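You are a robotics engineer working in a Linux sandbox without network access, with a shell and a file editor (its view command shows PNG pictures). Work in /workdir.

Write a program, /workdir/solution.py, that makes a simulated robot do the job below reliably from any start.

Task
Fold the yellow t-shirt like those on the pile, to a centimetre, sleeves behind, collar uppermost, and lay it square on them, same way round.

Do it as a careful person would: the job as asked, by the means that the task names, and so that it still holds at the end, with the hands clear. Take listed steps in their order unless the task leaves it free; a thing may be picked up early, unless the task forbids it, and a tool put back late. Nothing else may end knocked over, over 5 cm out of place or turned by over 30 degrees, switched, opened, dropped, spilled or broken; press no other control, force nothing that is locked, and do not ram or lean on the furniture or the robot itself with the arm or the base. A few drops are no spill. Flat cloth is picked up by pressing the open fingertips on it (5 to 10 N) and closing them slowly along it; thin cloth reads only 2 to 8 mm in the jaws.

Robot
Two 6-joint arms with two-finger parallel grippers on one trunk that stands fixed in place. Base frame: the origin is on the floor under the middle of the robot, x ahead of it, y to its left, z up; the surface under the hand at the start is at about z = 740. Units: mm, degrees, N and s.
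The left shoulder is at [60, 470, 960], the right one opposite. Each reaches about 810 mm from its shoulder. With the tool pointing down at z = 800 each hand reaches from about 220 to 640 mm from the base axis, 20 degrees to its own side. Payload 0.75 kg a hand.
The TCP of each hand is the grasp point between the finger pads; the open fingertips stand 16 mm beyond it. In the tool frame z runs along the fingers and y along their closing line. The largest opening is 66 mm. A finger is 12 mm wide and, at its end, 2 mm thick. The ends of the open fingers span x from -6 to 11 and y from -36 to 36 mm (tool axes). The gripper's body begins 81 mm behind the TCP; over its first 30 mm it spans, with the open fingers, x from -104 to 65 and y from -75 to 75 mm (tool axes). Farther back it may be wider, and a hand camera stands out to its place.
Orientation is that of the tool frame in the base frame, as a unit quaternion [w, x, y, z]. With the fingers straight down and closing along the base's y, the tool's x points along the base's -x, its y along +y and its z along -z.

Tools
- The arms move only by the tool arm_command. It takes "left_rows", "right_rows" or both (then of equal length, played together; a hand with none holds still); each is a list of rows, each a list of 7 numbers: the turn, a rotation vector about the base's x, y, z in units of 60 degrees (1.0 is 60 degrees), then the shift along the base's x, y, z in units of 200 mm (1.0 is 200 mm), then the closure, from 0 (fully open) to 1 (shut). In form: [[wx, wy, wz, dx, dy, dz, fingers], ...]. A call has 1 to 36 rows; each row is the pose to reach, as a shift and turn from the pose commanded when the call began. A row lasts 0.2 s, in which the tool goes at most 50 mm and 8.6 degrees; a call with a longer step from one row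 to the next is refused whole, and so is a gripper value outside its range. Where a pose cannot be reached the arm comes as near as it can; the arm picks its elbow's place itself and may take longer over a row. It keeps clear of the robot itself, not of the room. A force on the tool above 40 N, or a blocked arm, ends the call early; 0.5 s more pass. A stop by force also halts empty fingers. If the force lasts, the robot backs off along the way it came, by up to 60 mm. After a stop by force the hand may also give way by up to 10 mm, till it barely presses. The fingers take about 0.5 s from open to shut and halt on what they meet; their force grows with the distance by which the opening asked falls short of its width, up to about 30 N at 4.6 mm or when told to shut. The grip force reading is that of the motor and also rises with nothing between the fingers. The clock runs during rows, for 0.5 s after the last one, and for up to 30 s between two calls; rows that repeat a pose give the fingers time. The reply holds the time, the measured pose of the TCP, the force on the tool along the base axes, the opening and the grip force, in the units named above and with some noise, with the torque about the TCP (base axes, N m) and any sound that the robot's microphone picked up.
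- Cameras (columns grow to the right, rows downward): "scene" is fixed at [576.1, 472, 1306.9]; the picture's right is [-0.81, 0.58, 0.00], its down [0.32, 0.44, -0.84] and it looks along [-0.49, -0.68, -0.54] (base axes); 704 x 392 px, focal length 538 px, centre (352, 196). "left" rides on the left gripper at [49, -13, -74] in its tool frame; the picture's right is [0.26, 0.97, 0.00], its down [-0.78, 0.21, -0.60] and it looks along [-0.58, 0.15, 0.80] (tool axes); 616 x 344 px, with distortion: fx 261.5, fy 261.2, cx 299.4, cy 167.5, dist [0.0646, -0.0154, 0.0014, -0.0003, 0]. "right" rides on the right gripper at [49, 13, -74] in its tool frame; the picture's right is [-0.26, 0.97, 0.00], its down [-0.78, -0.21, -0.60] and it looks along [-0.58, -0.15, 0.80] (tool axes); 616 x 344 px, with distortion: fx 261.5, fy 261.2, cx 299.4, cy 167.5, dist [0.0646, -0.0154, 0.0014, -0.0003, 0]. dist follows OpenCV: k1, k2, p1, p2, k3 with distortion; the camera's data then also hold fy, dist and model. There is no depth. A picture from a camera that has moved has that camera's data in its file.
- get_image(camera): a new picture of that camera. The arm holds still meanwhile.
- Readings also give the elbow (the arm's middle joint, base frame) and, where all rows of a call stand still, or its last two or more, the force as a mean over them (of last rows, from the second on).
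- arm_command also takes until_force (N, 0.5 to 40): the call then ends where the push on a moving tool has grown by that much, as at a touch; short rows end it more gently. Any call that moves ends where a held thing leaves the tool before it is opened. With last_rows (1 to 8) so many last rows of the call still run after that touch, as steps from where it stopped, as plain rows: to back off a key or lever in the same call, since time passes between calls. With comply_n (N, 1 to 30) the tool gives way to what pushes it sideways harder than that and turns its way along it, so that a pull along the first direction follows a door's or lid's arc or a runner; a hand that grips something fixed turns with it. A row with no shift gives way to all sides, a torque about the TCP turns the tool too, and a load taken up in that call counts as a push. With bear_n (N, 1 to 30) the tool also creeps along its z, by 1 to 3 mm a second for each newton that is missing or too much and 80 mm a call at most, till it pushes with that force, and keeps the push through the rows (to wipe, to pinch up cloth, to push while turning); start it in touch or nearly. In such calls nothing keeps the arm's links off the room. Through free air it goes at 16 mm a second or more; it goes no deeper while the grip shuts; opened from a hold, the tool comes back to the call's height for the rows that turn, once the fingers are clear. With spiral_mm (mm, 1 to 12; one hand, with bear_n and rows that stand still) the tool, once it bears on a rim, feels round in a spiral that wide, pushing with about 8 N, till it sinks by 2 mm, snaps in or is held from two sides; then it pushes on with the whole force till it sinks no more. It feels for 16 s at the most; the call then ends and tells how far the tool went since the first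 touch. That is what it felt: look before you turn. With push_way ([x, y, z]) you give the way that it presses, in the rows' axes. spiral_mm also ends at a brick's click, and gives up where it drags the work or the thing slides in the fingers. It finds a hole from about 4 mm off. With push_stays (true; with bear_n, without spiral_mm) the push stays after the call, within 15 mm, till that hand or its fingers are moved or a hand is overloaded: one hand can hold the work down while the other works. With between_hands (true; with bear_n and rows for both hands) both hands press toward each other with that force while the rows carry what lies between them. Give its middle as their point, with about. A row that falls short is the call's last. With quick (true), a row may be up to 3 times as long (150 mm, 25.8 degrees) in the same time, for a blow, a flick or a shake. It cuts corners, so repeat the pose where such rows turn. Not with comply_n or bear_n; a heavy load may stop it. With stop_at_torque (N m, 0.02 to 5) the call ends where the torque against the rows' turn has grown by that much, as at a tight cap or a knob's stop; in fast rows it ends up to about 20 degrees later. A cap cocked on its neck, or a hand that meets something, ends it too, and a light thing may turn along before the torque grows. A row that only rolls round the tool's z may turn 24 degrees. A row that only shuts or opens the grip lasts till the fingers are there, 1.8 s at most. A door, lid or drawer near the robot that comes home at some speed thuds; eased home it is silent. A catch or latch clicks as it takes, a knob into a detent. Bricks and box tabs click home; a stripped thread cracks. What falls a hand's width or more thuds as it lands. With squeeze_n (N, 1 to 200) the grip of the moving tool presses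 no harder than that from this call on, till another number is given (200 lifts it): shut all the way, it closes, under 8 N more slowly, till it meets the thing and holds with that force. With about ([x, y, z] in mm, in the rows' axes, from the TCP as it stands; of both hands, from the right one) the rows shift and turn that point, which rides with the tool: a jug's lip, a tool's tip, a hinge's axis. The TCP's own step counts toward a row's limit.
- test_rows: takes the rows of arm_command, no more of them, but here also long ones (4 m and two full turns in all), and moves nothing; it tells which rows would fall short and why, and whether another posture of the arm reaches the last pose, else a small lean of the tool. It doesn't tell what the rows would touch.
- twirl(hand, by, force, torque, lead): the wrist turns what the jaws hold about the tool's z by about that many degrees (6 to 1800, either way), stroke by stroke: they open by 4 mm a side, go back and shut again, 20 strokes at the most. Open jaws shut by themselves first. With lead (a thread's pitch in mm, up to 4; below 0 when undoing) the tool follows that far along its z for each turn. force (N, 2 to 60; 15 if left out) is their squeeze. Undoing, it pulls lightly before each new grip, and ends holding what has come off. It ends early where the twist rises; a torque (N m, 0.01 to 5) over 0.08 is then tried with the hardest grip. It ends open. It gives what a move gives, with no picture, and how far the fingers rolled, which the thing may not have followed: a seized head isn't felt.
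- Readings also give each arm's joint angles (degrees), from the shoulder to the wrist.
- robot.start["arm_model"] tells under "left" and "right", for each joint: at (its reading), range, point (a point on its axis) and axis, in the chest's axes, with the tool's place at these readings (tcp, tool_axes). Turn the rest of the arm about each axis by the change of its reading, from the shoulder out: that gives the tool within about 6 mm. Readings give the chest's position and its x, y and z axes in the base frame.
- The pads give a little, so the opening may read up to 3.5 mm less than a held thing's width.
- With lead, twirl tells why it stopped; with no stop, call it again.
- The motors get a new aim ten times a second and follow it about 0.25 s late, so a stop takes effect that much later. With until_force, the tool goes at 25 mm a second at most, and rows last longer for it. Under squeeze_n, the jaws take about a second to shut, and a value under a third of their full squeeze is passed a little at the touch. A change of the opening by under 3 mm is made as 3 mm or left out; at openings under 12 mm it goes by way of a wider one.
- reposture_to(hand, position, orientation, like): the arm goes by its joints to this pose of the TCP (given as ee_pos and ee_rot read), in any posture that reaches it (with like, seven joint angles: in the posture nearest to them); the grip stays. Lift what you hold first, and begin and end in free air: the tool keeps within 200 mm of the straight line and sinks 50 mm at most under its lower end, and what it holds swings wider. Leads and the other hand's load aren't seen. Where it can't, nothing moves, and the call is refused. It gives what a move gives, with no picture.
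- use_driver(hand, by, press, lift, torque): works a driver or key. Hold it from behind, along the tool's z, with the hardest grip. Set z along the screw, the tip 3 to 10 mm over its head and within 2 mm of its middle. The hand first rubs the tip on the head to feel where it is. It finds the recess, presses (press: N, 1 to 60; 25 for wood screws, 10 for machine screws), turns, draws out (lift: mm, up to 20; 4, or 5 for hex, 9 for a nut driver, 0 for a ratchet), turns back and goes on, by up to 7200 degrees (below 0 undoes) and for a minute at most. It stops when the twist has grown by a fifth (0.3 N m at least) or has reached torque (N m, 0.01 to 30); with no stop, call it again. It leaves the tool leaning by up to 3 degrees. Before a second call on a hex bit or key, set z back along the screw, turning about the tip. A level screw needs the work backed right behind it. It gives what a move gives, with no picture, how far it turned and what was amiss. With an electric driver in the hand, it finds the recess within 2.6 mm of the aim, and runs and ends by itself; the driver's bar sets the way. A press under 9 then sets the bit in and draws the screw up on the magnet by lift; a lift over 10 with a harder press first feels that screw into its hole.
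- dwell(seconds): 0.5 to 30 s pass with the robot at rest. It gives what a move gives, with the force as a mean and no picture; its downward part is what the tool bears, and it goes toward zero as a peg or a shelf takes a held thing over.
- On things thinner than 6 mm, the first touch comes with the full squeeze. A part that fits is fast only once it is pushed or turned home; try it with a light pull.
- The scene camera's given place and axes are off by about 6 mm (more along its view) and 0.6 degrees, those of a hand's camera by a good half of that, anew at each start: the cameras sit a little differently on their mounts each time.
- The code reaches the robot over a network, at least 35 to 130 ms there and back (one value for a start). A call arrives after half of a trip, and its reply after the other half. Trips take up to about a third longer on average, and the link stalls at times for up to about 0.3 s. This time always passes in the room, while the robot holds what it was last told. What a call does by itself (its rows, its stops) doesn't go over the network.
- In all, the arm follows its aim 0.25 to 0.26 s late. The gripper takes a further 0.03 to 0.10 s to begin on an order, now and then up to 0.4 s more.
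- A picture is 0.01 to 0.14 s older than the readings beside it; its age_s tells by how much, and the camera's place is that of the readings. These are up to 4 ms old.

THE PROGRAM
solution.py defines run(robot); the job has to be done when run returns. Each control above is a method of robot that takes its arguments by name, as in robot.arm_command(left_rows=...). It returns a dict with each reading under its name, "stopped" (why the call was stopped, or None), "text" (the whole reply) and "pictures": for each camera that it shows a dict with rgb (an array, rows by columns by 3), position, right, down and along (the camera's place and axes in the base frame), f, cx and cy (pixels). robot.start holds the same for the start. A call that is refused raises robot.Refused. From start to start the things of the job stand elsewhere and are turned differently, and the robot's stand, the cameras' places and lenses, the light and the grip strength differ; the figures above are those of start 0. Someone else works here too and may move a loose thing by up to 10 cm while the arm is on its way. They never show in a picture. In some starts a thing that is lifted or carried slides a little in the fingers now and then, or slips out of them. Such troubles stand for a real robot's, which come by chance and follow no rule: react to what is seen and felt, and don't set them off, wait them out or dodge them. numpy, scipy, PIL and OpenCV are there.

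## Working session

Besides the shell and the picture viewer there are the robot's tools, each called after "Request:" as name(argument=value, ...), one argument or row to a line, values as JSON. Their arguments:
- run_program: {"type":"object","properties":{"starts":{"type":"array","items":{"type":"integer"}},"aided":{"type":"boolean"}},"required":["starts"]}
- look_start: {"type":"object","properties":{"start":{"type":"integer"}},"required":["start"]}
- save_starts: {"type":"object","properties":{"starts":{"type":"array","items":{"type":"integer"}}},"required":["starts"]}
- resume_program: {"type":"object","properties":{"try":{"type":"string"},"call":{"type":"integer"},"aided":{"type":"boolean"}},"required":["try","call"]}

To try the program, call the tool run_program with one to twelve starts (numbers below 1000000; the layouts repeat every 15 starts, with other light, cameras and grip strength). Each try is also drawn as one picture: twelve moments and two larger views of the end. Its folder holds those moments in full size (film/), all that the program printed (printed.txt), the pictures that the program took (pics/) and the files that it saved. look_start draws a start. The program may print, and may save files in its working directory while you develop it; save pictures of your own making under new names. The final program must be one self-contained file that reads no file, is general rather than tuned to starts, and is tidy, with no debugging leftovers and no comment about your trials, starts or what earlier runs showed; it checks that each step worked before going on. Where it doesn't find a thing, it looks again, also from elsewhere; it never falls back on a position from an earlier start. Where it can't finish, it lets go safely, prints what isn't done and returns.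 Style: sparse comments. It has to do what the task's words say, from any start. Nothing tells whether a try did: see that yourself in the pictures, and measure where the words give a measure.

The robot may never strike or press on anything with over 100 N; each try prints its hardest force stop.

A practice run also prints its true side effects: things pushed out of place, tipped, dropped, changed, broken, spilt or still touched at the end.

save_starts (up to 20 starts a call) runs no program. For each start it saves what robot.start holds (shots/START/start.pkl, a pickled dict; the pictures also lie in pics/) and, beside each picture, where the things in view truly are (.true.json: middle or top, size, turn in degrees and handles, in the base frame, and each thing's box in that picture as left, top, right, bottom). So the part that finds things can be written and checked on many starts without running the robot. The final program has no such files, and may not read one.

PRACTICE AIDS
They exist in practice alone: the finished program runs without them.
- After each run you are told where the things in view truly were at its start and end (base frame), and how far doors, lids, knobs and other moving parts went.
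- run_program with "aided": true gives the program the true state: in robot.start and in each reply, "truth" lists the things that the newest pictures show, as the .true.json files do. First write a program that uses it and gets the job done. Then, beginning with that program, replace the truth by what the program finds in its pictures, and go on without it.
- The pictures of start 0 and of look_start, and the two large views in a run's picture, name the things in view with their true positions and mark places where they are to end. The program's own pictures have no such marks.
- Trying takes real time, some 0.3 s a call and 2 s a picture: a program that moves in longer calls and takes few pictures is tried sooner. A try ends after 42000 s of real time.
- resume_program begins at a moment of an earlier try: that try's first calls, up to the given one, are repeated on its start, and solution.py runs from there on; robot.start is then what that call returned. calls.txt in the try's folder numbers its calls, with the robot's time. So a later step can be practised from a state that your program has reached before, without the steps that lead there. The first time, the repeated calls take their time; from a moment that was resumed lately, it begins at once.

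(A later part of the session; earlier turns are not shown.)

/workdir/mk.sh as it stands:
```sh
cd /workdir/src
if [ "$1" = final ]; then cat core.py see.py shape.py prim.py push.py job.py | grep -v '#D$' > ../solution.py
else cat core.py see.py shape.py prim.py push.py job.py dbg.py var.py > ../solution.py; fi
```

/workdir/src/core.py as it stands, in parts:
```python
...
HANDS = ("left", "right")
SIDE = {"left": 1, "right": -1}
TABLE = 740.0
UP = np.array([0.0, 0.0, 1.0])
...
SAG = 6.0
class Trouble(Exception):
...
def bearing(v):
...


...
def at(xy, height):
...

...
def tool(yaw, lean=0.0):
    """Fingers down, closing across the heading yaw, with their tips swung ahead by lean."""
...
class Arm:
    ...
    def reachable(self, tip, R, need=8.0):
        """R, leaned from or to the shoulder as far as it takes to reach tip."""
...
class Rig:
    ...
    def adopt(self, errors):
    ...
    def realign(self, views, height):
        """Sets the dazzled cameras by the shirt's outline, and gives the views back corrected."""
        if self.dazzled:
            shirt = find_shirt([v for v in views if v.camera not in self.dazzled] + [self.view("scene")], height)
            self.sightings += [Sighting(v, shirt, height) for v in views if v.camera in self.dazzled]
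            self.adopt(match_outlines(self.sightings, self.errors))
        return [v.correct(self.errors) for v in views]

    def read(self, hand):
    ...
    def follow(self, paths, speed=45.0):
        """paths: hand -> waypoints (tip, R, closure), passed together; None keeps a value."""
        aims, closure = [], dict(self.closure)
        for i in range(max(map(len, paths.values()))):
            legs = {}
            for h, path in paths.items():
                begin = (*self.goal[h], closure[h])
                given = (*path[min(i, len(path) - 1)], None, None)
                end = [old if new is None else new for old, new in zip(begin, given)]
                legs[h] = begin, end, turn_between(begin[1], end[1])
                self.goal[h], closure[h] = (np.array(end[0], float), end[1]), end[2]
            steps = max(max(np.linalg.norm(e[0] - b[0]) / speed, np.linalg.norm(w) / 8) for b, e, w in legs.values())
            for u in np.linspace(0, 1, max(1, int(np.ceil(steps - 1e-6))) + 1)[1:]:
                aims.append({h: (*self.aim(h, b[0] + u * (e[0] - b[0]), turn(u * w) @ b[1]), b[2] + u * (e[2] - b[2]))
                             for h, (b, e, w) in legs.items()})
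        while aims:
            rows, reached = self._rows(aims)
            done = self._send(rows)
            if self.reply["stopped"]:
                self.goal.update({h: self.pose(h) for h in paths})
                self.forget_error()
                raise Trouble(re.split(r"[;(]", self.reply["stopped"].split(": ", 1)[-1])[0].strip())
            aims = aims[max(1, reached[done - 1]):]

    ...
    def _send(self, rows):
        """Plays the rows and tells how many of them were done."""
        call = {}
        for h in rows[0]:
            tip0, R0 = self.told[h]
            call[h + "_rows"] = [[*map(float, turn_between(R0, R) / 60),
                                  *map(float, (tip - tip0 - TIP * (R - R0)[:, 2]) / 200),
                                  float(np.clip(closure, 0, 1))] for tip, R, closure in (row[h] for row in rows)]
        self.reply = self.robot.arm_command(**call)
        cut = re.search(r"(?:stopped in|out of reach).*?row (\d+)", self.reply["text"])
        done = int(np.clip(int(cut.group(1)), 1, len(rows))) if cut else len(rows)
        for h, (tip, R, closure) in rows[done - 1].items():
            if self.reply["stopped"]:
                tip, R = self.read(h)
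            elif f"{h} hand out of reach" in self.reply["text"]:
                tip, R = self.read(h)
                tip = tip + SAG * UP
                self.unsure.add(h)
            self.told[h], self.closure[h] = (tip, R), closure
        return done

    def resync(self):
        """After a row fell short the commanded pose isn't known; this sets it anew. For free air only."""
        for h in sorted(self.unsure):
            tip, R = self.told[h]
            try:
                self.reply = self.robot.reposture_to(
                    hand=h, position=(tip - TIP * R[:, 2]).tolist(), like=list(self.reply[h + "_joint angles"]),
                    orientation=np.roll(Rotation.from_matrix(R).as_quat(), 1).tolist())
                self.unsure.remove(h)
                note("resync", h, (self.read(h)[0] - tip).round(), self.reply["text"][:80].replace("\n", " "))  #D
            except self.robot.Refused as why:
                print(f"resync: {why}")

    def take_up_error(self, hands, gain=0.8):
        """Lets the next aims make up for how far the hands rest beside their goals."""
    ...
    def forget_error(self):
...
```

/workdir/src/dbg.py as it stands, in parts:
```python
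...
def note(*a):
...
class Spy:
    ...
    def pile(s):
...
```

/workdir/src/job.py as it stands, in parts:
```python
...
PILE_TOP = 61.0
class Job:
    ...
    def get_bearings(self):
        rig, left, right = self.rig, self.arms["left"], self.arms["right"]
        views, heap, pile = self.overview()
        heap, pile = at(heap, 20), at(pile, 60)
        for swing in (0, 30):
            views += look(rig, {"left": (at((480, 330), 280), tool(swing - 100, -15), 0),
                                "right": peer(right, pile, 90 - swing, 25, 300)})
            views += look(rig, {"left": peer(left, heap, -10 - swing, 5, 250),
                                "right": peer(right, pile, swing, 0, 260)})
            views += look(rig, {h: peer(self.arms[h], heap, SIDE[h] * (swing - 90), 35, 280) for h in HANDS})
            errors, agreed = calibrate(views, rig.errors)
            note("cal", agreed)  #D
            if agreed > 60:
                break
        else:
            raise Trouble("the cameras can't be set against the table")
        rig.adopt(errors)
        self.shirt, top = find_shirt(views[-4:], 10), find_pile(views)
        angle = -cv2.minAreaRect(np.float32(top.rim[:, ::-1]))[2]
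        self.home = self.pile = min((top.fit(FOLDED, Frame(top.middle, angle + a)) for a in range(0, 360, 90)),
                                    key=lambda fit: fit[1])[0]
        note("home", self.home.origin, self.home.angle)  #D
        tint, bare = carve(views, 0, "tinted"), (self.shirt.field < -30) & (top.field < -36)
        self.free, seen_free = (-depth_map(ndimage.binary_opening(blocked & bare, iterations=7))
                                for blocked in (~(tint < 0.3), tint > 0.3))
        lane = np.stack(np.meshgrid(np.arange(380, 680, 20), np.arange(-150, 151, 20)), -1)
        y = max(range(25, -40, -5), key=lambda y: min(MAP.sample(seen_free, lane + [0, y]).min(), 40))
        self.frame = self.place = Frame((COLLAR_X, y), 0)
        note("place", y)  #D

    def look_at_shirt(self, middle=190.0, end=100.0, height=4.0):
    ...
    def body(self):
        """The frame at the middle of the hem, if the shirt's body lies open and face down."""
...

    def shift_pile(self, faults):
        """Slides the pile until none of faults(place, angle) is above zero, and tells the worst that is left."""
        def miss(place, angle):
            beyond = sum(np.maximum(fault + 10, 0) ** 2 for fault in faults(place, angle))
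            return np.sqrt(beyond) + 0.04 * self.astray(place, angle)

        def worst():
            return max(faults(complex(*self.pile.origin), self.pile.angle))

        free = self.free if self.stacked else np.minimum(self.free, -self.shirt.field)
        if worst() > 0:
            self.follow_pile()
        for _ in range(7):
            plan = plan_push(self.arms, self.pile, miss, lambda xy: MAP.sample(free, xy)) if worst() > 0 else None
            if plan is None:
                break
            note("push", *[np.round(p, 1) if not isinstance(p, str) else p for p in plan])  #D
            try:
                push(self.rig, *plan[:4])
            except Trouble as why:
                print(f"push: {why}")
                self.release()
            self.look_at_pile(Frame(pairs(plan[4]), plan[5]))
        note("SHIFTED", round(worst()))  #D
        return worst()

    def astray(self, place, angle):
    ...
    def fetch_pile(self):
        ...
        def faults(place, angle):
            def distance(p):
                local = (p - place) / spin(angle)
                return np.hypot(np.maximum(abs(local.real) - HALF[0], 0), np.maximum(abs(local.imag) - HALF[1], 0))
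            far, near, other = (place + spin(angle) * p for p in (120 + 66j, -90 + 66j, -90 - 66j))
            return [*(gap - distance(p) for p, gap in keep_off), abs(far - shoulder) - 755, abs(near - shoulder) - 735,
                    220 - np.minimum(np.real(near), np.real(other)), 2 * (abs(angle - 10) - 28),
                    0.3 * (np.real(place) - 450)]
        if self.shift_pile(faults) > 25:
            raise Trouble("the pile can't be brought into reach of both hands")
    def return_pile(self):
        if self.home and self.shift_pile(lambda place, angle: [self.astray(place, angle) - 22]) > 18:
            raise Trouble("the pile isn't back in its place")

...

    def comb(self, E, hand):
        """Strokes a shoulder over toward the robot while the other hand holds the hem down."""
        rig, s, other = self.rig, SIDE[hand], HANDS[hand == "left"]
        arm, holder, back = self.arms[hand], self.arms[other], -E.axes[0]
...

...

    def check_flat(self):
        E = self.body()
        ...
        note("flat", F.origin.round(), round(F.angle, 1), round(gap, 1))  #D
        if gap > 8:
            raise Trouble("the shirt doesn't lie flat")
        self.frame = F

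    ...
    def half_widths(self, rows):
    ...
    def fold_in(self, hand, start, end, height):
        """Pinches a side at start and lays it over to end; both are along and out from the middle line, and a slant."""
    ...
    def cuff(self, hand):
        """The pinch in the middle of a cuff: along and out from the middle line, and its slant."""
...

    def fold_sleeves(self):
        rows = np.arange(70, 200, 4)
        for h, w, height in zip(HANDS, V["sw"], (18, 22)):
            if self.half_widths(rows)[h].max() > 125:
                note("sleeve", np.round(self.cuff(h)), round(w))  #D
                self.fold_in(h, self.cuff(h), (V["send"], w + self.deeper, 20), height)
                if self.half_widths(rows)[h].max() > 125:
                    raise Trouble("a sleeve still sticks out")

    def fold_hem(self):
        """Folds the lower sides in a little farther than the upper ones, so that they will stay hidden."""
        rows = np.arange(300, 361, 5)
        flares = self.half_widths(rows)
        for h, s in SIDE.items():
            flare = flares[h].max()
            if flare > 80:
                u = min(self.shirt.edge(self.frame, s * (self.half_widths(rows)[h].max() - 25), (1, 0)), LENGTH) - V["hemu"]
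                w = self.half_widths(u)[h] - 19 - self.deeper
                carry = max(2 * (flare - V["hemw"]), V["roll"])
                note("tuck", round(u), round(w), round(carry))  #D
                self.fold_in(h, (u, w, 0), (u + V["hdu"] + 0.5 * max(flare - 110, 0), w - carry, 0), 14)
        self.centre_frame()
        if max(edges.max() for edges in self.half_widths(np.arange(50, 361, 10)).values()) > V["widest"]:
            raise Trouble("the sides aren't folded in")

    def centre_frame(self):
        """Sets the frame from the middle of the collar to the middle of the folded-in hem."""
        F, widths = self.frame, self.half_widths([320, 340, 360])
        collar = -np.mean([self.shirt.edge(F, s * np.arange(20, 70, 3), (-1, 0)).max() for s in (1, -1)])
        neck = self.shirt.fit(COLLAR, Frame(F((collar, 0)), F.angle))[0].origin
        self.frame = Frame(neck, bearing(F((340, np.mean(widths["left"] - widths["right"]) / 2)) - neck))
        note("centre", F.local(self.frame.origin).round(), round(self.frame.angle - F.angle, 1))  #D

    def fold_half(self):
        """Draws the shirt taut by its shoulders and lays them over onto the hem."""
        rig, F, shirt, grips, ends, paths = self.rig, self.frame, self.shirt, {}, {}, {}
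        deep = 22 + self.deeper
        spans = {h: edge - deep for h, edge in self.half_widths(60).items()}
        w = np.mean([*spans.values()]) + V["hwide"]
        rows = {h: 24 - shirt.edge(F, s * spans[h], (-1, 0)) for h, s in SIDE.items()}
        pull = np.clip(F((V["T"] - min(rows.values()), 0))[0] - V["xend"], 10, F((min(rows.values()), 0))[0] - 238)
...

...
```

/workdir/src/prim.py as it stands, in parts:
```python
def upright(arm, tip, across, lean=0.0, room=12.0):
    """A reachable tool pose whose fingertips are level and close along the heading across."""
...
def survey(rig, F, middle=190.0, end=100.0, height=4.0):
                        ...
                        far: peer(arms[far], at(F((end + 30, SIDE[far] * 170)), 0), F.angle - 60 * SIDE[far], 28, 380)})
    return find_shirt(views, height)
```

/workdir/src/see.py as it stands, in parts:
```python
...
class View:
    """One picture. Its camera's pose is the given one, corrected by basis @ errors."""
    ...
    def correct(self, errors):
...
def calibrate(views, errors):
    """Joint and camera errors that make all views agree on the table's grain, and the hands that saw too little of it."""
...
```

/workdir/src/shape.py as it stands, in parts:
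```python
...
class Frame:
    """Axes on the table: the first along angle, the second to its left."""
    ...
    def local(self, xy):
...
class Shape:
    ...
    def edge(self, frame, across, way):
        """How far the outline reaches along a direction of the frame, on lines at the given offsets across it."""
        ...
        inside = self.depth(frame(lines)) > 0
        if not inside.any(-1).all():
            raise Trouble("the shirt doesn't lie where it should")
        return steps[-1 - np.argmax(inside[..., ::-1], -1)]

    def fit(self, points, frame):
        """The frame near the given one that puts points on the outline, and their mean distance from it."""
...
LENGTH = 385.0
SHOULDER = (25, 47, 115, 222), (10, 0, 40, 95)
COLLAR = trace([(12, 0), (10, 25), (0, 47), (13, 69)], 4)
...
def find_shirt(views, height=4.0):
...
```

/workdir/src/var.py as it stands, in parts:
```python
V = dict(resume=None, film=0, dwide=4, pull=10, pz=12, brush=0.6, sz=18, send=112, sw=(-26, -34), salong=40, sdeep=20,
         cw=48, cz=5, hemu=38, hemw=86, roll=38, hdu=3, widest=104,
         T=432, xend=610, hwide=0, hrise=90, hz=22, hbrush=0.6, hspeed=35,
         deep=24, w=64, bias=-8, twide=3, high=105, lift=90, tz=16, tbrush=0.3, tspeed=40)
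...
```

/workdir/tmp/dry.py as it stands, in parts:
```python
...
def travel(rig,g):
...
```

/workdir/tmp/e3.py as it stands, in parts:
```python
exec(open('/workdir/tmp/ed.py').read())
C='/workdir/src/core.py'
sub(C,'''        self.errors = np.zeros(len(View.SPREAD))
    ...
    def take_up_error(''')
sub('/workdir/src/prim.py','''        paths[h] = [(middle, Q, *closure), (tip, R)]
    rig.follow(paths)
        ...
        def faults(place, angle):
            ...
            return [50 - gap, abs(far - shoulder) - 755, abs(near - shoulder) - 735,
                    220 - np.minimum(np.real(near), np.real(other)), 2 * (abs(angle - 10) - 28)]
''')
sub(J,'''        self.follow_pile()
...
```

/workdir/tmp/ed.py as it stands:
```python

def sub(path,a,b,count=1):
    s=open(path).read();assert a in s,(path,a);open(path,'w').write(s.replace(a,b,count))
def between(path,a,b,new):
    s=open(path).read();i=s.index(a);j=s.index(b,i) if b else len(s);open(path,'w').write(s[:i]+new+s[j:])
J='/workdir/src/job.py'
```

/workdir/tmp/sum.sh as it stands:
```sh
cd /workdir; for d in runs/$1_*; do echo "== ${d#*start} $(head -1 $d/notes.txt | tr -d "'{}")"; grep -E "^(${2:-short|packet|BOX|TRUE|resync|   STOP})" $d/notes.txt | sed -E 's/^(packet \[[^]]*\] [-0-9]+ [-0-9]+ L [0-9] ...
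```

```bash
cd /workdir; cat > tmp/e1.py <<'E'
exec(open('/workdir/tmp/ed.py').read())
S='/workdir/src/see.py';H='/workdir/src/shape.py';C='/workdir/src/core.py';P='/workdir/src/prim.py'
between(C,"        if self.dazzled:\n","            self.sightings +=",'''        others = [v for v in views if v.camera not in self.dazzled]
        if self.dazzled and others:
            shirt = find_shirt(others, height)
''')
between(C,'''            if self.reply["stopped"]:
                tip, R = self.read(h)''',"            self.told[h], self.closure[h] =",'''            if self.reply["stopped"] or f"{h} hand out of reach" in self.reply["text"]:
                tip, R = self.read(h)
                tip = tip + SAG * UP * (not self.reply["stopped"])
                self.unsure.add(h)
''')
sub(C,"After a row fell short the commanded pose isn't known;","After a stop or a row that fell short the commanded pose isn't known;")
sub(P,"    return find_shirt(views, height)","    return find_shirt(rig.realign(views, height), height)")
between(J,"            errors, agreed = calibrate(","        self.shirt, top = find_shirt(views[-4:]",'''            errors, rig.dazzled = calibrate(views, rig.errors)
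            if not rig.dazzled:
                break
        for h in rig.dazzled:
            errors[View.ERRORS[h]] = 0
        rig.adopt(errors)
        views = rig.realign([v.correct(errors) for v in views], 10)
''')
# pile
between(J,"    def shift_pile(","        def worst():",'''    def shift_pile(self, faults, nearer=0.25):
        """Slides the pile until none of faults(place, angle) is above zero, and tells the worst that is left."""
        def miss(place, angle):
            beyond = sum(np.maximum(fault + 10, 0) ** 2 for fault in faults(place, angle))
            return np.sqrt(beyond) + 0.04 * self.astray(place, angle) + nearer * np.maximum(np.real(place) - 430, 0)

''')
sub(J,'''2 * (abs(angle - 10) - 28),
                    0.3 * (np.real(place) - 450)]
        if self.shift_pile(faults) > 25:''','''2 * (abs(angle - 10) - 28)]
        if self.shift_pile(faults) > 40:''')
sub(J,"self.astray(place, angle) - 22]) > 18","self.astray(place, angle) - 22], 0) > 18")
# comb
between(J,"    def comb(","    def check_flat(",'''    def comb(self, E, hand, height):
        """Strokes a shoulder over toward the robot while the other hand holds the hem down."""
        rig, s, other = self.rig, SIDE[hand], HANDS[hand == "left"]
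        arm, holder, back = self.arms[hand], self.arms[other], -E.axes[0]
        hold = min((E((-30, s * w)) for w in range(50, -70, -5)),
                   key=lambda xy: max(np.linalg.norm(xy - holder.shoulder[:2]), 712))
        start, end = E((-218, s * 48)), E((max(-400, 252 - E((0, s * 48))[0]), s * 48))
        aloof, R0, R = (upright(arm, at(xy, 5), E.angle + 90 - 30 * s, lean, 8)
                        for xy, lean in ((start, 16), (start, 6), (end, -4)))
        Q = holder.reachable(at(hold, 0), tool(E.angle + 75 * s, 28), 14)
        travel(rig, {other: (at(hold, 110), Q, 1), hand: (at(start + [0, 180 * s], 200), aloof, 0)})
        rig.follow({other: [(at(hold, z),) for z in (40, 10, -3, -3)]})
        rig.follow({hand: [(at(start + along * back, z),) for along, z in ((-12, 100), (-12, 30), (20, 30))]}, 30)
        rig.take_up_error([hand])
        rig.trim[hand][2] = np.clip(TABLE + 30 - rig.tip(hand)[2], -30, 30)
        rig.follow({hand: [(at(start - 10 * back, 30),), (at(start, height), R0), (at(end, height), R),
                           (at(end + 8 * back, 50),), (at(end, 130),)]}, 22)
        rig.forget_error()
        rig.follow({other: [(at(hold, 40),), (at(hold - [0, 60 * s], 150),)],
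                    hand: [(None,), (at(end + [20, 140 * s], 200),)]})

    def smooth_shoulders(self):
        lines = np.arange(30, 131, 10)
        for height, allowed in ((V["cz"], 6), (V["cz"] - 2, 13), (V["cz"] - 4, 22)):
            E = self.body()
            short = {h: np.mean(LENGTH - np.interp(lines, *SHOULDER) - self.shirt.edge(E, s * lines, (-1, 0)))
                     for h, s in SIDE.items()}
            note("short", height, np.round([*short.values()]))  #D
            if max(short.values()) < allowed:
                break
            for h in HANDS:
                if short[h] >= allowed:
                    self.comb(E, h, height)
            self.look_at_shirt()
        self.check_flat()

''')
sub(J,'''        if gap > 8:
            raise Trouble("the shirt doesn't lie flat")''','''        if gap > 11:
            raise Trouble("the shirt doesn't lie flat")''')
between(J,"    def fold_sleeves(","    def fold_half(",'''    def fold_sleeves(self):
        rows = np.arange(70, 200, 4)
        for h, other, w, height in zip(HANDS, HANDS[::-1], V["sw"], (18, 22)):
            widths = self.half_widths(rows)
            if widths[h].max() > 125:
                if widths[other].max() < 125:
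                    w += np.clip(0.7 * (V["line"] - widths[other].mean()), -8, 8)
                note("sleeve", np.round(self.cuff(h)), round(w))  #D
                self.fold_in(h, self.cuff(h), (112, w + self.deeper, 20), height)
                if self.half_widths(rows)[h].max() > 125:
                    raise Trouble("a sleeve still sticks out")

    def fold_hem(self):
        """Folds the lower sides in where they flare out wider than the upper ones."""
        rows = np.arange(300, 356, 5)
        for _ in range(3):
            self.centre_frame(220)
            flares = {h: widths.max() for h, widths in self.half_widths(rows).items()}
            note("flares", *flares.values())  #D
            h = max(HANDS, key=flares.get)
            if flares[h] < V["flare"]:
                break
            u = min(self.shirt.edge(self.frame, SIDE[h] * (flares[h] - 25), (1, 0)), LENGTH - 15) - 38
            w = self.half_widths(u)[h] - 19 - self.deeper
            goal = max(w - max(2 * (flares[h] - V["hemw"]), V["roll"]), 24)
            note("tuck", h, round(u), round(w), round(goal))  #D
            self.fold_in(h, (u, w, 0), (u + 3 + 0.5 * max(flares[h] - 110, 0), goal, 0), 14)
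        self.centre_frame(320)
        if max(widths.max() for widths in self.half_widths(np.arange(50, 341, 10)).values()) > 108:
            raise Trouble("the sides aren't folded in")

    def centre_frame(self, row):
        """Sets the frame from the middle of the collar to the middle of the folded shirt at that row."""
        F, widths = self.frame, self.half_widths([row - 20, row, row + 15])
        collar = -np.mean([self.shirt.edge(F, s * np.arange(20, 56, 3), (-1, 0)).max() for s in (1, -1)])
        neck = self.shirt.fit(COLLAR, Frame(F((collar, 0)), F.angle))[0].origin
        self.frame = Frame(neck, bearing(F((row, np.mean(widths["left"] - widths["right"]) / 2)) - neck))
        note("centre", F.local(self.frame.origin).round(), round(self.frame.angle - F.angle, 1))  #D

''')
sub(H,'''        if not inside.any(-1).all():
            raise Trouble("the shirt doesn't lie where it should")
        return steps[-1 - np.argmax(inside[..., ::-1], -1)]''','''        met, reach = inside.any(-1), steps[-1 - np.argmax(inside[..., ::-1], -1)]
        if met.mean() < 0.6:
            raise Trouble("the shirt doesn't lie where it should")
        return np.where(met, reach, reach.min())[()]''')
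E
python tmp/e1.py; grep -n 'V\[' src/*.py | grep -v '#D' | grep -v dbg | sed -E 's/.*(V\["[a-z]+"\]).*/\1/i' | sort | uniq | tr '\n' ' '; cat tmp/dry.py | head -50
```

```text
V["T"] V["bias"] V["brush"] V["cz"] V["deep"] V["dwide"] V["flare"] V["hbrush"] V["high"] V["hspeed"] V["hwide"] V["hz"] V["lift"] V["line"] V["pull"] V["pz"] V["roll"] V["sdeep"] V["sw"] V["tbrush"] V["tspeed"] V["w"] V["xend"] import sys,os,pickle,inspect,numpy as np;sys.path[:0]=['/workdir','/workdir/dev']
P=pickle.load(open('/workdir/tmp/piles.pkl','rb'))
import solution as S
from mock import Mock
os.chdir('/workdir/tmp')
CENTRES={0:(336,7),1:(391,152),2:(317,79),3:(419,7),4:(433,-40),5:(381,-4),6:(433,173),7:(352,-69),8:(403,-7),9:(350,28),10:(425,-96),11:(390,34),12:(314,-13),13:(367,-86),14:(343,-44)}
BASKETS={0:(565,305),1:(625,430),2:(560,440),3:(550,290),4:(610,250),5:(555,320),6:(645,440),7:(570,270),8:(550,320),9:(575,385),10:(575,190),11:(610,250),12:(550,310),13:(585,270),14:(600,255)}
EDGE={1:225,5:215,6:262,10:240};END={1:-510,2:-490,6:-520,9:-540}
S.calibrate=lambda v,e:(e,100)
sym=lambda h:np.vstack([np.array(h,float),np.array(h,float)[::-1]*[1,-1]])
heap=np.array([(8,112),(-68,80),(-62,55),(-125,-30),(-20,-100),(0,-118),(40,-98),(78,-80),(52,60)],float)
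flat=sym([(12,0),(0,47),(40,115),(95,222),(165,187),(162,144),(385,144),(385,0)]);strip=sym([(12,0),(0,47),(20,76),(385,76),(385,0)])
flare=sym([(12,0),(0,47),(25,78),(220,80),(385,104),(385,0)]);flop=sym([(135,0),(130,210),(160,220),(200,144),(385,144),(385,0)]);unflop=sym([(95,0),(80,210),(165,187),(162,144),(385,144),(385,0)])
folded=sym([(90,0),(94,47),(79,73),(62,86),(-70,80),(-89,69),(-95,0)])
W={};cut=flat.copy();cut[6:10:3,1]*=0.55
def carve(views,h,c):
    if c=='yellow':return np.float32(S.MAP.draw(W['pile'](folded) if W['shirt'] is None else W['shirt']))
    if c=='blue':return np.float32(S.MAP.draw(W['pile'](folded)))
    x,y=np.moveaxis(S.MAP.xy,-1,0);b=BASKETS[W['lay']]
    if c=='tinted':return np.float32((x>b[0])&(y>b[1])|(x<EDGE.get(W['lay'],195))|(y<END.get(W['lay'],-600)))
    return np.zeros(S.MAP.shape,np.float32)
S.carve=carve
pinch0,push0,travel0=S.pinch,S.push,S.travel
def pinch(rig,grips,*a):
    pinch0(rig,grips,*a);st=inspect.stack();names=[f.function for f in st];job=st[1].frame.f_locals['self'];F=job.place
    if 'spread' in names:W['shirt']=F(flop-[80,0])
    elif 'draw_out' in names:W['shirt']=F(flop+[20,0])
    elif 'turn_sleeves' in names:W['shirt']=F(unflop)
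    elif 'fold_corners' in names:W['shirt']=F(np.vstack([cut[:8],flat[8:]]) if 'left' in grips else cut)
    elif 'fold_sleeves' in names:W['shirt']=F(np.vstack([flare[:6],flat[8:]]) if 'left' in grips else flare)
    elif 'fold_hem' in names:W['shirt']=F(np.vstack([strip[:5],flare[6:]]) if 'left' in grips else strip)
    elif 'fold_half' in names:W['shirt']=F(folded*[1.0,1]+[285,0])
    elif 'stack' in names:W['shirt']=None
def travel(rig,g):
    st=inspect.stack()
    if st[1].function=='comb':W['shirt']=st[1].frame.f_locals['self'].place(flat)
    travel0(rig,g)
def push(rig,h,a,b,f):
    push0(rig,h,a,b,f);p=complex(*W['pile'].origin);t=W['pile'].angle;side=round((f-t)/90)*90;half=90 if side%180 else 99.5
    for u in np.linspace(0,1,40):
        l=(a+u*(b-a)-p)/S.spin(t+side);pen=max(l.real+half,0);o=l.imag+3;ah=pen/(1+(o/60)**2);p+=ah*S.spin(t+side);t-=np.degrees(o*ah/60**2)
    W['pile']=S.Frame((p.real,p.imag),t);print(' %s:%s(%d,%d,%d)'%(inspect.stack()[2].function[:5],h[0],p.real,p.imag,t),end='')
S.pinch,S.push,S.travel=pinch,push,travel
for k in map(int,sys.argv[1:]):
    print('==',k,P[k%15]);open('notes.txt','w');lay=W['lay']=k%15;S.which=lambda:k
    W['pile']=S.Frame(P[lay][:2],P[lay][2]);W['shirt']=S.Frame(CENTRES[lay],20)(heap+[15,0])
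    m=Mock(lay,S);S.VARIANTS.clear();S.run(m);print(' t=%d'%m.st['t'])
```

```bash
cd /workdir; cat > src/var.py <<'E'

V = dict(resume=None, film=0, dwide=4, pull=10, pz=12, brush=0.6, sw=(-21, -25), line=79, salong=40, sdeep=20,
         cz=5, flare=92, hemw=88, roll=38,
         T=440, xend=610, hwide=0, hrise=100, hz=22, hbrush=0.7, hspeed=35,
         deep=24, w=64, bias=-14, twide=3, high=105, lift=90, tz=16, tbrush=0.3, tspeed=40)
VARIANTS = {}
E
sed -i 's/S.calibrate=lambda v,e:(e,100)/S.calibrate=lambda v,e:(e,[])/' tmp/dry.py; sh mk.sh; time python tmp/dry.py 1 6 10 11 13 0
```

```text
== 1 (544, -160, 12)
 clear:r(559,-228,9) clear:r(566,-325,2) fetch:r(554,-284,29) fetch:r(499,-194,22) fetch:r(504,-205,26) fetch:r(498,-193,27)stacked 186 by 167 mm, 1 mm off the pile's middle
 retur:r(551,-171,13) t=291
== 6 (506, -248, 28)
 clear:r(516,-327,-3) fetch:r(505,-277,30) fetch:r(457,-205,28)stacked 187 by 169 mm, 0 mm off the pile's middle
 retur:r(479,-194,27) retur:r(503,-243,25) t=264
== 10 (504, -377, 2)
 fetch:r(481,-316,37) fetch:r(429,-236,18) fetch:r(427,-230,24)stacked 186 by 167 mm, 0 mm off the pile's middle
 retur:r(482,-340,23) retur:r(491,-377,4) t=277
== 11 (472, -287, 31)
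 clear:r(480,-317,1) fetch:r(451,-211,28)stacked 186 by 168 mm, 0 mm off the pile's middle
 retur:r(484,-292,25) t=245
== 13 (457, -324, -31)
 clear:r(429,-376,-20) fetch:r(433,-321,7) fetch:r(411,-227,17)stacked 188 by 168 mm, 0 mm off the pile's middle
 retur:r(416,-313,-9) retur:r(453,-326,-27) t=266
== 0 (333, -369, -3)
 fetch:r(333,-249,6)stacked 189 by 168 mm, 1 mm off the pile's middle
 retur:r(335,-372,0) t=229
real	1m4.269s
user	1m2.134s
sys	0m2.287s
```

```bash
cd /workdir; cat > tmp/e1.py <<'E'
exec(open('/workdir/tmp/ed.py').read())
between(J,'''        lift = V["lift"]
''',"        for h, s in SIDE.items():\n            w, lean",'''        far = min(range(120, 69, -10), key=lambda ahead: max(
            np.linalg.norm(pile((ahead, 66)) - self.arms["left"].shoulder[:2]), 762))
        high = max(105, 150 + G.local(pile((far, 0)))[0] - length / 2)
        note("high", round(high), far, G.local(pile((120, 0))).round())  #D
''')
between(J,"            way = ((130, 130,","                        *((at(pile((ahead",'''            way = ((far + 10, 130, high - PILE_TOP), (far, 0, high - PILE_TOP + 15), (0.8 * far, 0, 90),
                   (0.4 * far, 0, 107), (0, 0, 98), (last + 25, 0, 66), (last + 4, 0, 24))
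            paths[h] = [(at(G((u + 10, w)), 70),), (at(G((u + 35, w)), 105),),
''')
E
python tmp/e1.py; sh mk.sh; python tmp/dry.py 1; mkdir -p old/src031; cp src/* old/src031
```

```text
== 1 (544, -160, 12)
 clear:r(559,-228,9) clear:r(566,-325,2) fetch:r(554,-284,29) fetch:r(499,-194,22) fetch:r(504,-205,26) fetch:r(498,-193,27)stacked 186 by 167 mm, 1 mm off the pile's middle
 retur:r(551,-171,13) t=291
```

Request:
run_program(
  starts=[130,136,137,138,139,140,141,142,143,145,147,150],
  aided=true,
)

```text
start 130: the program ran to its end; ended at 394 s after 195 calls; force stops 0; side effects: none; picture: runs/031_start130/film.png
truly, at the start (base frame, mm): small yellow t-shirt middle [425.0, -96.0, 763.0], its own corners (two of the hem, then the upper outer ends) [[334.0, -102.0, 742.0], [394.0, -171.0, 755.0], [466.0, -192.0, 751.0], [406.0, 9.0, 741.0]], the middle of its top edge [525.0, -146.0, 754.0], 24% lying open; folded small t-shirt middle [504.0, -377.0, 791.0], turned -88.0 degrees; folded small t-shirt middle [505.0, -371.0, 770.0], turned -87.0 degrees; folded small t-shirt middle [500.0, -378.0, 750.0], turned -90.0 degrees
truly, at the end (base frame, mm): small yellow t-shirt middle [527.0, 25.0, 755.0], its own corners (two of the hem, then the upper outer ends) [[595.0, 76.0, 746.0], [594.0, 4.0, 745.0], [534.0, 79.0, 756.0], [573.0, -17.0, 763.0]], the middle of its top edge [628.0, 24.0, 742.0], 26% lying open; folded small t-shirt middle [504.0, -377.0, 791.0], turned -88.0 degrees; folded small t-shirt middle [505.0, -371.0, 770.0], turned -87.0 degrees; folded small t-shirt middle [500.0, -378.0, 750.0], turned -90.0 degrees
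turn_sleeves: the right hand caught no cloth
turn_sleeves: the right hand caught no cloth
Not done: the pile can't be made out

start 136: the program ran to its end; ended at 383 s after 199 calls; force stops 0; side effects: none; picture: runs/031_start136/film.png
truly, at the start (base frame, mm): small yellow t-shirt middle [391.0, 152.0, 763.0], its own corners (two of the hem, then the upper outer ends) [[305.0, 124.0, 742.0], [381.0, 72.0, 755.0], [456.0, 70.0, 751.0], [347.0, 250.0, 741.0]], the middle of its top edge [501.0, 129.0, 754.0], 24% lying open; folded small t-shirt middle [544.0, -160.0, 791.0], turned -78.0 degrees; folded small t-shirt middle [544.0, -151.0, 770.0], turned -77.0 degrees; folded small t-shirt middle [540.0, -159.0, 750.0], turned -80.0 degrees
truly, at the end (base frame, mm): small yellow t-shirt middle [553.0, -177.0, 813.0], its own corners (two of the hem, then the upper outer ends) [[623.0, -145.0, 810.0], [644.0, -219.0, 807.0], [563.0, -157.0, 807.0], [608.0, -198.0, 817.0]], the middle of its top edge [648.0, -157.0, 801.0], 30% lying open; folded small t-shirt middle [550.0, -173.0, 791.0], turned -76.0 degrees; folded small t-shirt middle [551.0, -172.0, 770.0], turned -76.0 degrees; folded small t-shirt middle [546.0, -175.0, 750.0], turned -76.0 degrees
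stacked 195 by 192 mm, 5 mm off the pile's middle

start 137: the program ran to its end; ended at 363 s after 192 calls; force stops 0; side effects: none; picture: runs/031_start137/film.png
truly, at the start (base frame, mm): small yellow t-shirt middle [317.0, 79.0, 763.0], its own corners (two of the hem, then the upper outer ends) [[234.0, 42.0, 742.0], [315.0, -1.0, 755.0], [390.0, 4.0, 751.0], [263.0, 172.0, 741.0]], the middle of its top edge [429.0, 68.0, 754.0], 24% lying open; folded small t-shirt middle [425.0, -164.0, 791.0], turned -88.0 degrees; folded small t-shirt middle [426.0, -157.0, 770.0], turned -87.0 degrees; folded small t-shirt middle [421.0, -165.0, 750.0], turned -90.0 degrees
truly, at the end (base frame, mm): small yellow t-shirt middle [423.0, -174.0, 814.0], its own corners (two of the hem, then the upper outer ends) [[475.0, -135.0, 807.0], [473.0, -200.0, 810.0], [453.0, -198.0, 809.0], [458.0, -175.0, 827.0]], the middle of its top edge [528.0, -147.0, 801.0], 32% lying open; folded small t-shirt middle [431.0, -172.0, 791.0], turned -79.0 degrees; folded small t-shirt middle [427.0, -171.0, 770.0], turned -78.0 degrees; folded small t-shirt middle [419.0, -176.0, 750.0], turned -80.0 degrees
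stacked 205 by 201 mm, 10 mm off the pile's middle

start 138: the program ran to its end; ended at 381 s after 199 calls; force stops 0; side effects: none; picture: runs/031_start138/film.png
truly, at the start (base frame, mm): small yellow t-shirt middle [419.0, 7.0, 763.0], its own corners (two of the hem, then the upper outer ends) [[330.0, 26.0, 742.0], [369.0, -56.0, 755.0], [433.0, -96.0, 751.0], [430.0, 114.0, 741.0]], the middle of its top edge [503.0, -68.0, 754.0], 24% lying open; folded small t-shirt middle [420.0, -316.0, 791.0], turned -106.0 degrees; folded small t-shirt middle [420.0, -312.0, 770.0], turned -105.0 degrees; folded small t-shirt middle [412.0, -316.0, 750.0], turned -107.0 degrees
truly, at the end (base frame, mm): small yellow t-shirt middle [423.0, -321.0, 814.0], its own corners (two of the hem, then the upper outer ends) [[490.0, -323.0, 816.0], [468.0, -367.0, 816.0], [423.0, -349.0, 810.0], [453.0, -348.0, 825.0]], the middle of its top edge [522.0, -321.0, 789.0], 29% lying open; folded small t-shirt middle [418.0, -317.0, 791.0], turned -93.0 degrees; folded small t-shirt middle [436.0, -319.0, 770.0], turned -92.0 degrees; folded small t-shirt middle [429.0, -321.0, 750.0], turned -94.0 degrees
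stacked 192 by 193 mm, 10 mm off the pile's middle

start 139: the program ran to its end; ended at 322 s after 167 calls; force stops 0; side effects: none; picture: runs/031_start139/film.png
truly, at the start (base frame, mm): small yellow t-shirt middle [433.0, -40.0, 763.0], its own corners (two of the hem, then the upper outer ends) [[350.0, -76.0, 742.0], [430.0, -120.0, 755.0], [505.0, -115.0, 751.0], [379.0, 53.0, 741.0]], the middle of its top edge [545.0, -51.0, 754.0], 24% lying open; folded small t-shirt middle [380.0, -417.0, 791.0], turned -84.0 degrees; folded small t-shirt middle [381.0, -408.0, 770.0], turned -83.0 degrees; folded small t-shirt middle [376.0, -415.0, 750.0], turned -86.0 degrees
truly, at the end (base frame, mm): small yellow t-shirt middle [361.0, -431.0, 815.0], its own corners (two of the hem, then the upper outer ends) [[435.0, -392.0, 807.0], [420.0, -452.0, 813.0], [350.0, -479.0, 809.0], [416.0, -452.0, 822.0]], the middle of its top edge [463.0, -418.0, 804.0], 29% lying open; folded small t-shirt middle [376.0, -429.0, 791.0], turned -91.0 degrees; folded small t-shirt middle [377.0, -424.0, 770.0], turned -89.0 degrees; folded small t-shirt middle [373.0, -425.0, 750.0], turned -91.0 degrees
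stacked 194 by 196 mm, 12 mm off the pile's middle

start 140: the program ran to its end; ended at 314 s after 166 calls; force stops 0; side effects: none; picture: runs/031_start140/film.png
truly, at the start (base frame, mm): small yellow t-shirt middle [381.0, -4.0, 763.0], its own corners (two of the hem, then the upper outer ends) [[290.0, -11.0, 742.0], [351.0, -79.0, 755.0], [423.0, -99.0, 751.0], [361.0, 101.0, 741.0]], the middle of its top edge [482.0, -53.0, 754.0], 24% lying open; folded small t-shirt middle [326.0, -330.0, 791.0], turned -77.0 degrees; folded small t-shirt middle [325.0, -321.0, 770.0], turned -76.0 degrees; folded small t-shirt middle [321.0, -329.0, 750.0], turned -79.0 degrees
truly, at the end (base frame, mm): small yellow t-shirt middle [330.0, -329.0, 814.0], its own corners (two of the hem, then the upper outer ends) [[397.0, -281.0, 808.0], [412.0, -379.0, 806.0], [327.0, -370.0, 806.0], [364.0, -342.0, 818.0]], the middle of its top edge [432.0, -309.0, 803.0], 31% lying open; folded small t-shirt middle [338.0, -325.0, 791.0], turned -79.0 degrees; folded small t-shirt middle [338.0, -317.0, 770.0], turned -78.0 degrees; folded small t-shirt middle [335.0, -316.0, 750.0], turned -78.0 degrees
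stacked 198 by 202 mm, 8 mm off the pile's middle

start 141: the program ran to its end; ended at 373 s after 193 calls; force stops 0; side effects: none; picture: runs/031_start141/film.png
truly, at the start (base frame, mm): small yellow t-shirt middle [433.0, 173.0, 763.0], its own corners (two of the hem, then the upper outer ends) [[346.0, 148.0, 742.0], [419.0, 94.0, 755.0], [494.0, 89.0, 751.0], [392.0, 272.0, 741.0]], the middle of its top edge [542.0, 146.0, 754.0], 24% lying open; folded small t-shirt middle [506.0, -248.0, 791.0], turned -62.0 degrees; folded small t-shirt middle [503.0, -244.0, 770.0], turned -61.0 degrees; folded small t-shirt middle [501.0, -251.0, 750.0], turned -64.0 degrees
truly, at the end (base frame, mm): small yellow t-shirt middle [498.0, -256.0, 815.0], its own corners (two of the hem, then the upper outer ends) [[547.0, -185.0, 807.0], [562.0, -261.0, 811.0], [515.0, -294.0, 809.0], [473.0, -238.0, 806.0]], the middle of its top edge [597.0, -216.0, 803.0], 30% lying open; folded small t-shirt middle [506.0, -248.0, 791.0], turned -68.0 degrees; folded small t-shirt middle [501.0, -248.0, 770.0], turned -68.0 degrees; folded small t-shirt middle [501.0, -249.0, 750.0], turned -68.0 degrees
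stacked 200 by 200 mm, 6 mm off the pile's middle

start 142: the program ran to its end; ended at 315 s after 163 calls; force stops 0; side effects: none; picture: runs/031_start142/film.png
truly, at the start (base frame, mm): small yellow t-shirt middle [352.0, -69.0, 763.0], its own corners (two of the hem, then the upper outer ends) [[262.0, -82.0, 742.0], [328.0, -146.0, 755.0], [401.0, -161.0, 751.0], [324.0, 35.0, 741.0]], the middle of its top edge [457.0, -110.0, 754.0], 24% lying open; folded small t-shirt middle [444.0, -279.0, 791.0], turned -63.0 degrees; folded small t-shirt middle [441.0, -275.0, 770.0], turned -62.0 degrees; folded small t-shirt middle [439.0, -281.0, 750.0], turned -64.0 degrees
truly, at the end (base frame, mm): small yellow t-shirt middle [432.0, -286.0, 814.0], its own corners (two of the hem, then the upper outer ends) [[486.0, -222.0, 807.0], [507.0, -297.0, 810.0], [431.0, -294.0, 806.0], [480.0, -301.0, 816.0]], the middle of its top edge [521.0, -235.0, 803.0], 30% lying open; folded small t-shirt middle [442.0, -278.0, 791.0], turned -65.0 degrees; folded small t-shirt middle [445.0, -276.0, 770.0], turned -66.0 degrees; folded small t-shirt middle [444.0, -276.0, 750.0], turned -66.0 degrees
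stacked 196 by 205 mm, 8 mm off the pile's middle

start 143: the program ran to its end; ended at 383 s after 203 calls; force stops 0; side effects: none; picture: runs/031_start143/film.png
truly, at the start (base frame, mm): small yellow t-shirt middle [403.0, -7.0, 763.0], its own corners (two of the hem, then the upper outer ends) [[312.0, -12.0, 742.0], [371.0, -82.0, 755.0], [443.0, -103.0, 751.0], [384.0, 99.0, 741.0]], the middle of its top edge [503.0, -58.0, 754.0], 24% lying open; folded small t-shirt middle [436.0, -234.0, 791.0], turned -99.0 degrees; folded small t-shirt middle [437.0, -229.0, 770.0], turned -97.0 degrees; folded small t-shirt middle [430.0, -234.0, 750.0], turned -100.0 degrees
truly, at the end (base frame, mm): small yellow t-shirt middle [426.0, -235.0, 813.0], its own corners (two of the hem, then the upper outer ends) [[490.0, -221.0, 811.0], [469.0, -269.0, 809.0], [442.0, -289.0, 809.0], [450.0, -229.0, 817.0]], the middle of its top edge [536.0, -232.0, 802.0], 32% lying open; folded small t-shirt middle [436.0, -235.0, 791.0], turned -89.0 degrees; folded small t-shirt middle [438.0, -233.0, 770.0], turned -87.0 degrees; folded small t-shirt middle [434.0, -234.0, 750.0], turned -89.0 degrees
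stacked 207 by 201 mm, 9 mm off the pile's middle

start 145: the program ran to its end; ended at 315 s after 167 calls; force stops 0; side effects: none; picture: runs/031_start145/film.png
truly, at the start (base frame, mm): small yellow t-shirt middle [425.0, -96.0, 763.0], its own corners (two of the hem, then the upper outer ends) [[334.0, -102.0, 742.0], [394.0, -171.0, 755.0], [466.0, -192.0, 751.0], [406.0, 9.0, 741.0]], the middle of its top edge [525.0, -146.0, 754.0], 24% lying open; folded small t-shirt middle [504.0, -377.0, 791.0], turned -88.0 degrees; folded small t-shirt middle [505.0, -371.0, 770.0], turned -87.0 degrees; folded small t-shirt middle [500.0, -379.0, 750.0], turned -90.0 degrees
truly, at the end (base frame, mm): small yellow t-shirt middle [491.0, -388.0, 814.0], its own corners (two of the hem, then the upper outer ends) [[571.0, -350.0, 811.0], [547.0, -398.0, 809.0], [516.0, -371.0, 805.0], [530.0, -420.0, 814.0]], the middle of its top edge [589.0, -380.0, 796.0], 28% lying open; folded small t-shirt middle [485.0, -386.0, 791.0], turned -87.0 degrees; folded small t-shirt middle [503.0, -381.0, 770.0], turned -86.0 degrees; folded small t-shirt middle [499.0, -382.0, 750.0], turned -88.0 degrees
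stacked 198 by 190 mm, 9 mm off the pile's middle

start 147: the program ran to its end; ended at 355 s after 190 calls; force stops 0; side effects: none; picture: runs/031_start147/film.png
truly, at the start (base frame, mm): small yellow t-shirt middle [314.0, -13.0, 763.0], its own corners (two of the hem, then the upper outer ends) [[234.0, -56.0, 742.0], [318.0, -94.0, 755.0], [392.0, -82.0, 751.0], [252.0, 75.0, 741.0]], the middle of its top edge [426.0, -15.0, 754.0], 24% lying open; folded small t-shirt middle [366.0, -243.0, 791.0], turned -87.0 degrees; folded small t-shirt middle [367.0, -236.0, 770.0], turned -86.0 degrees; folded small t-shirt middle [362.0, -244.0, 750.0], turned -89.0 degrees
truly, at the end (base frame, mm): small yellow t-shirt middle [355.0, -238.0, 817.0], its own corners (two of the hem, then the upper outer ends) [[421.0, -238.0, 815.0], [424.0, -261.0, 812.0], [344.0, -282.0, 810.0], [401.0, -265.0, 830.0]], the middle of its top edge [452.0, -214.0, 803.0], 27% lying open; folded small t-shirt middle [362.0, -224.0, 791.0], turned -83.0 degrees; folded small t-shirt middle [364.0, -219.0, 770.0], turned -82.0 degrees; folded small t-shirt middle [359.0, -222.0, 750.0], turned -84.0 degrees
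stacked 190 by 164 mm, 8 mm off the pile's middle

start 150: the program ran to its end; ended at 366 s after 195 calls; force stops 0; side effects: none; picture: runs/031_start150/film.png
truly, at the start (base frame, mm): small yellow t-shirt middle [336.0, 7.0, 763.0], its own corners (two of the hem, then the upper outer ends) [[245.0, 19.0, 742.0], [291.0, -60.0, 755.0], [357.0, -94.0, 751.0], [338.0, 115.0, 741.0]], the middle of its top edge [425.0, -61.0, 754.0], 24% lying open; folded small t-shirt middle [333.0, -369.0, 791.0], turned -93.0 degrees; folded small t-shirt middle [335.0, -364.0, 770.0], turned -92.0 degrees; folded small t-shirt middle [328.0, -370.0, 750.0], turned -94.0 degrees
truly, at the end (base frame, mm): small yellow t-shirt middle [316.0, -379.0, 813.0], its own corners (two of the hem, then the upper outer ends) [[379.0, -321.0, 810.0], [384.0, -401.0, 811.0], [315.0, -403.0, 809.0], [356.0, -395.0, 828.0]], the middle of its top edge [423.0, -372.0, 803.0], 30% lying open; folded small t-shirt middle [330.0, -373.0, 791.0], turned -82.0 degrees; folded small t-shirt middle [331.0, -366.0, 770.0], turned -81.0 degrees; folded small t-shirt middle [329.0, -366.0, 750.0], turned -83.0 degrees
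stacked 203 by 197 mm, 7 mm off the pile's middle
```

```bash
cd /workdir; python tmp/show.py 6 1.0 packet0,STACK 031_start136 031_start137 031_start138 031_start139 031_start140 031_start141 031_start142 031_start143 031_start145 031_start147 031_start150; sh tmp/sum.sh 031 'short|tuck|packet|TRUE|SHIFTED|   STOP' | cut -c1-520
```

```text
== 130 
SHIFTED -93;short 5 [82. 74.];short 3 [14. 20.];short 1 [30.  9.];tuck right 318 76 38;packet [542.  23.] 3 1 L 180 W 150;SHIFTED -22;widths [77 71 67 71 74 77] [65 68 73 72 57 50]
== 136 
SHIFTED -7;short 5 [73. 68.];short 3 [ 7. -3.];tuck left 328 103 24;packet [531.   4.] -1 -1 L 187 W 172;SHIFTED 11;packet [531.   6.] -1 -1 L 188 W 169;packet [ 491. -212.] 23 -1 L 195 W 192;TRUE [[90, -96], [89, 86], [-84, 85], [-89, -88]] neck [99, -7] top 834;SHIFTED -1;widths [83 84 80 80 78 70 ] [80 81 77 81 83 85]
== 137 
SHIFTED -14;short 5 [71. 67.];short 3 [19. 10.];short 1 [14.  9.];tuck right 299 106 24;packet [535.  31.] 7 5 L 198 W 168;SHIFTED -14;packet [534.  31.] 7 5 L 198 W 168;packet [ 385. -215.] 14 5 L 205 W 201;TRUE [[90, -93], [80, 98], [-98, 81], [-100, -77]] neck [100, 6] top 835;SHIFTED -5;widths [82 77 76 75 76 76 ] [77 78 80 79 77 74 ]
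== 138 
SHIFTED -19;short 5 [69. 60.];short 3 [7. 2.];tuck left 315 92 24;tuck right 316 98 26;packet [531.  35.] 5 5 L 190 W 168;SHIFTED -20;packet [531.  35.] 5 5 L 190 W 168;packet [ 382. -232.] 16 5 L 192 W 193;TRUE [[108, -85], [95, 88], [-82, 77], [-87, -79]] neck [104, 1] top 834;SHIFTED -3;widths [77 78 78 82 83 76] [84 81 78 73 63 57 ]
== 139 
SHIFTED -106;short 5 [72. 66.];short 3 [6. 2.];tuck right 317 96 24;packet [539.  35.] 9 5 L 187 W 162;SHIFTED -8;packet [542.  38.] 8 5 L 182 W 157;packet [ 332. -272.] 22 5 L 194 W 196;TRUE [[88, -76], [73, 94], [-100, 78], [-99, -82]] neck [87, 12] top 838;SHIFTED -1;widths [72 75 75 77 78 78 ] [82 80 76 75 68 62 ]
== 140 
SHIFTED -7;short 5 [74. 64.];short 3 [18.  3.];short 1 [17.  9.];packet [532.  26.] 3 2 L 186 W 175;SHIFTED -24;packet [532.  25.] 3 2 L 186 W 175;packet [ 350. -220.] 13 2 L 198 W 202;TRUE [[86, -91], [82, 91], [-100, 84], [-94, -86]] neck [95, -2] top 835;SHIFTED -10;widths [86 79 74 73 75 74] [79 78 77 78 84 85 ]
== 141 
SHIFTED -26;short 5 [70. 65.];short 3 [6. 3.];tuck right 314 107 24;packet [524.  29.] 7 5 L 194 W 171;SHIFTED -8;packet [524.  29.] 6 5 L 194 W 169;packet [ 443. -205.] 15 5 L 200 W 200;TRUE [[88, -96], [84, 88], [-95, 79], [-103, -79]] neck [97, -5] top 839;SHIFTED -11;widths [79 77 77 78 79 80 ] [82 84 81 77 68 60 ]
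== 142 
SHIFTED -24;short 5 [66. 60.];short 3 [-0. -4.];tuck right 332 72 34;packet [534.  39.] 11 10 L 195 W 170;SHIFTED -10;packet [534.  38.] 11 10 L 194 W 170;packet [ 419. -240.] 23 10 L 196 W 205;TRUE [[85, -86], [79, 88], [-100, 80], [-102, -88]] neck [88, 4] top 832;SHIFTED -16;widths [ 71 76 78 88 96 102 ] [88 87 81 74 54 43]
== 143 
SHIFTED -22;short 5 [72. 68.];short 3 [22. 15.];short 1 [14. 10.];tuck right 294 104 24;tuck left 332 83 45;packet [532.  34.] 12 7 L 193 W 174;SHIFTED -8;packet [532.  33.] 12 7 L 194 W 172;packet [ 405. -222.] 32 7 L 207 W 201;TRUE [[81, -97], [81, 104], [-96, 81], [-110, -67]] neck [100, 1] top 834;SHIFTED -9;widths [83 82 79 77 75 73] [77 76 77 75 69 71 ]
== 145 
SHIFTED -72;short 5 [65. 61.];short 3 [-5.  1.];tuck right 325 102 24;packet [535.  44.] 12 8 L 189 W 166;SHIFTED -2;packet [534.  44.] 12 8 L 188 W 165;packet [ 425. -227.] 31 8 L 198 W 190;TRUE [[98, -92], [95, 86], [-79, 77], [-84, -75]] neck [104, -3] top 834;SHIFTED -8;widths [78 78 76 78 82 86] [80 80 77 75 70 64 ]
== 147 
SHIFTED -15;short 5 [71. 69.];short 3 [14.  5.];short 1 [8. 8.];tuck right 304 90 24;tuck left 310 81 24;packet [536.  36.] 6 5 L 185 W 150;SHIFTED -16;packet [536.  36.] 7 5 L 186 W 150;packet [ 362. -232.] 7 5 L 190 W 164;TRUE [[88, -75], [86, 73], [-92, 60], [-101, -72]] neck [91, -1] top 840;SHIFTED -1;widths [71 74 71 72 66 58 ] [76 73 72 69 65 56 ]
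== 150 
SHIFTED -58;short 5 [94. 73.];short 3 [51. 17.];short 1 [12. 22.];tuck right 304 115 24;tuck left 328 72 34;packet [542.  31.] 8 4 L 192 W 172;SHIFTED -11;packet [542.  31.] 7 4 L 194 W 170;packet [ 328. -256.] 10 4 L 203 W 197;TRUE [[83, -89], [80, 81], [-101, 84], [-102, -89]] neck [92, -11] top 835;SHIFTED -3;widths [81 77 74 74 68 64] [75 79 81 86 87 84 ]
```

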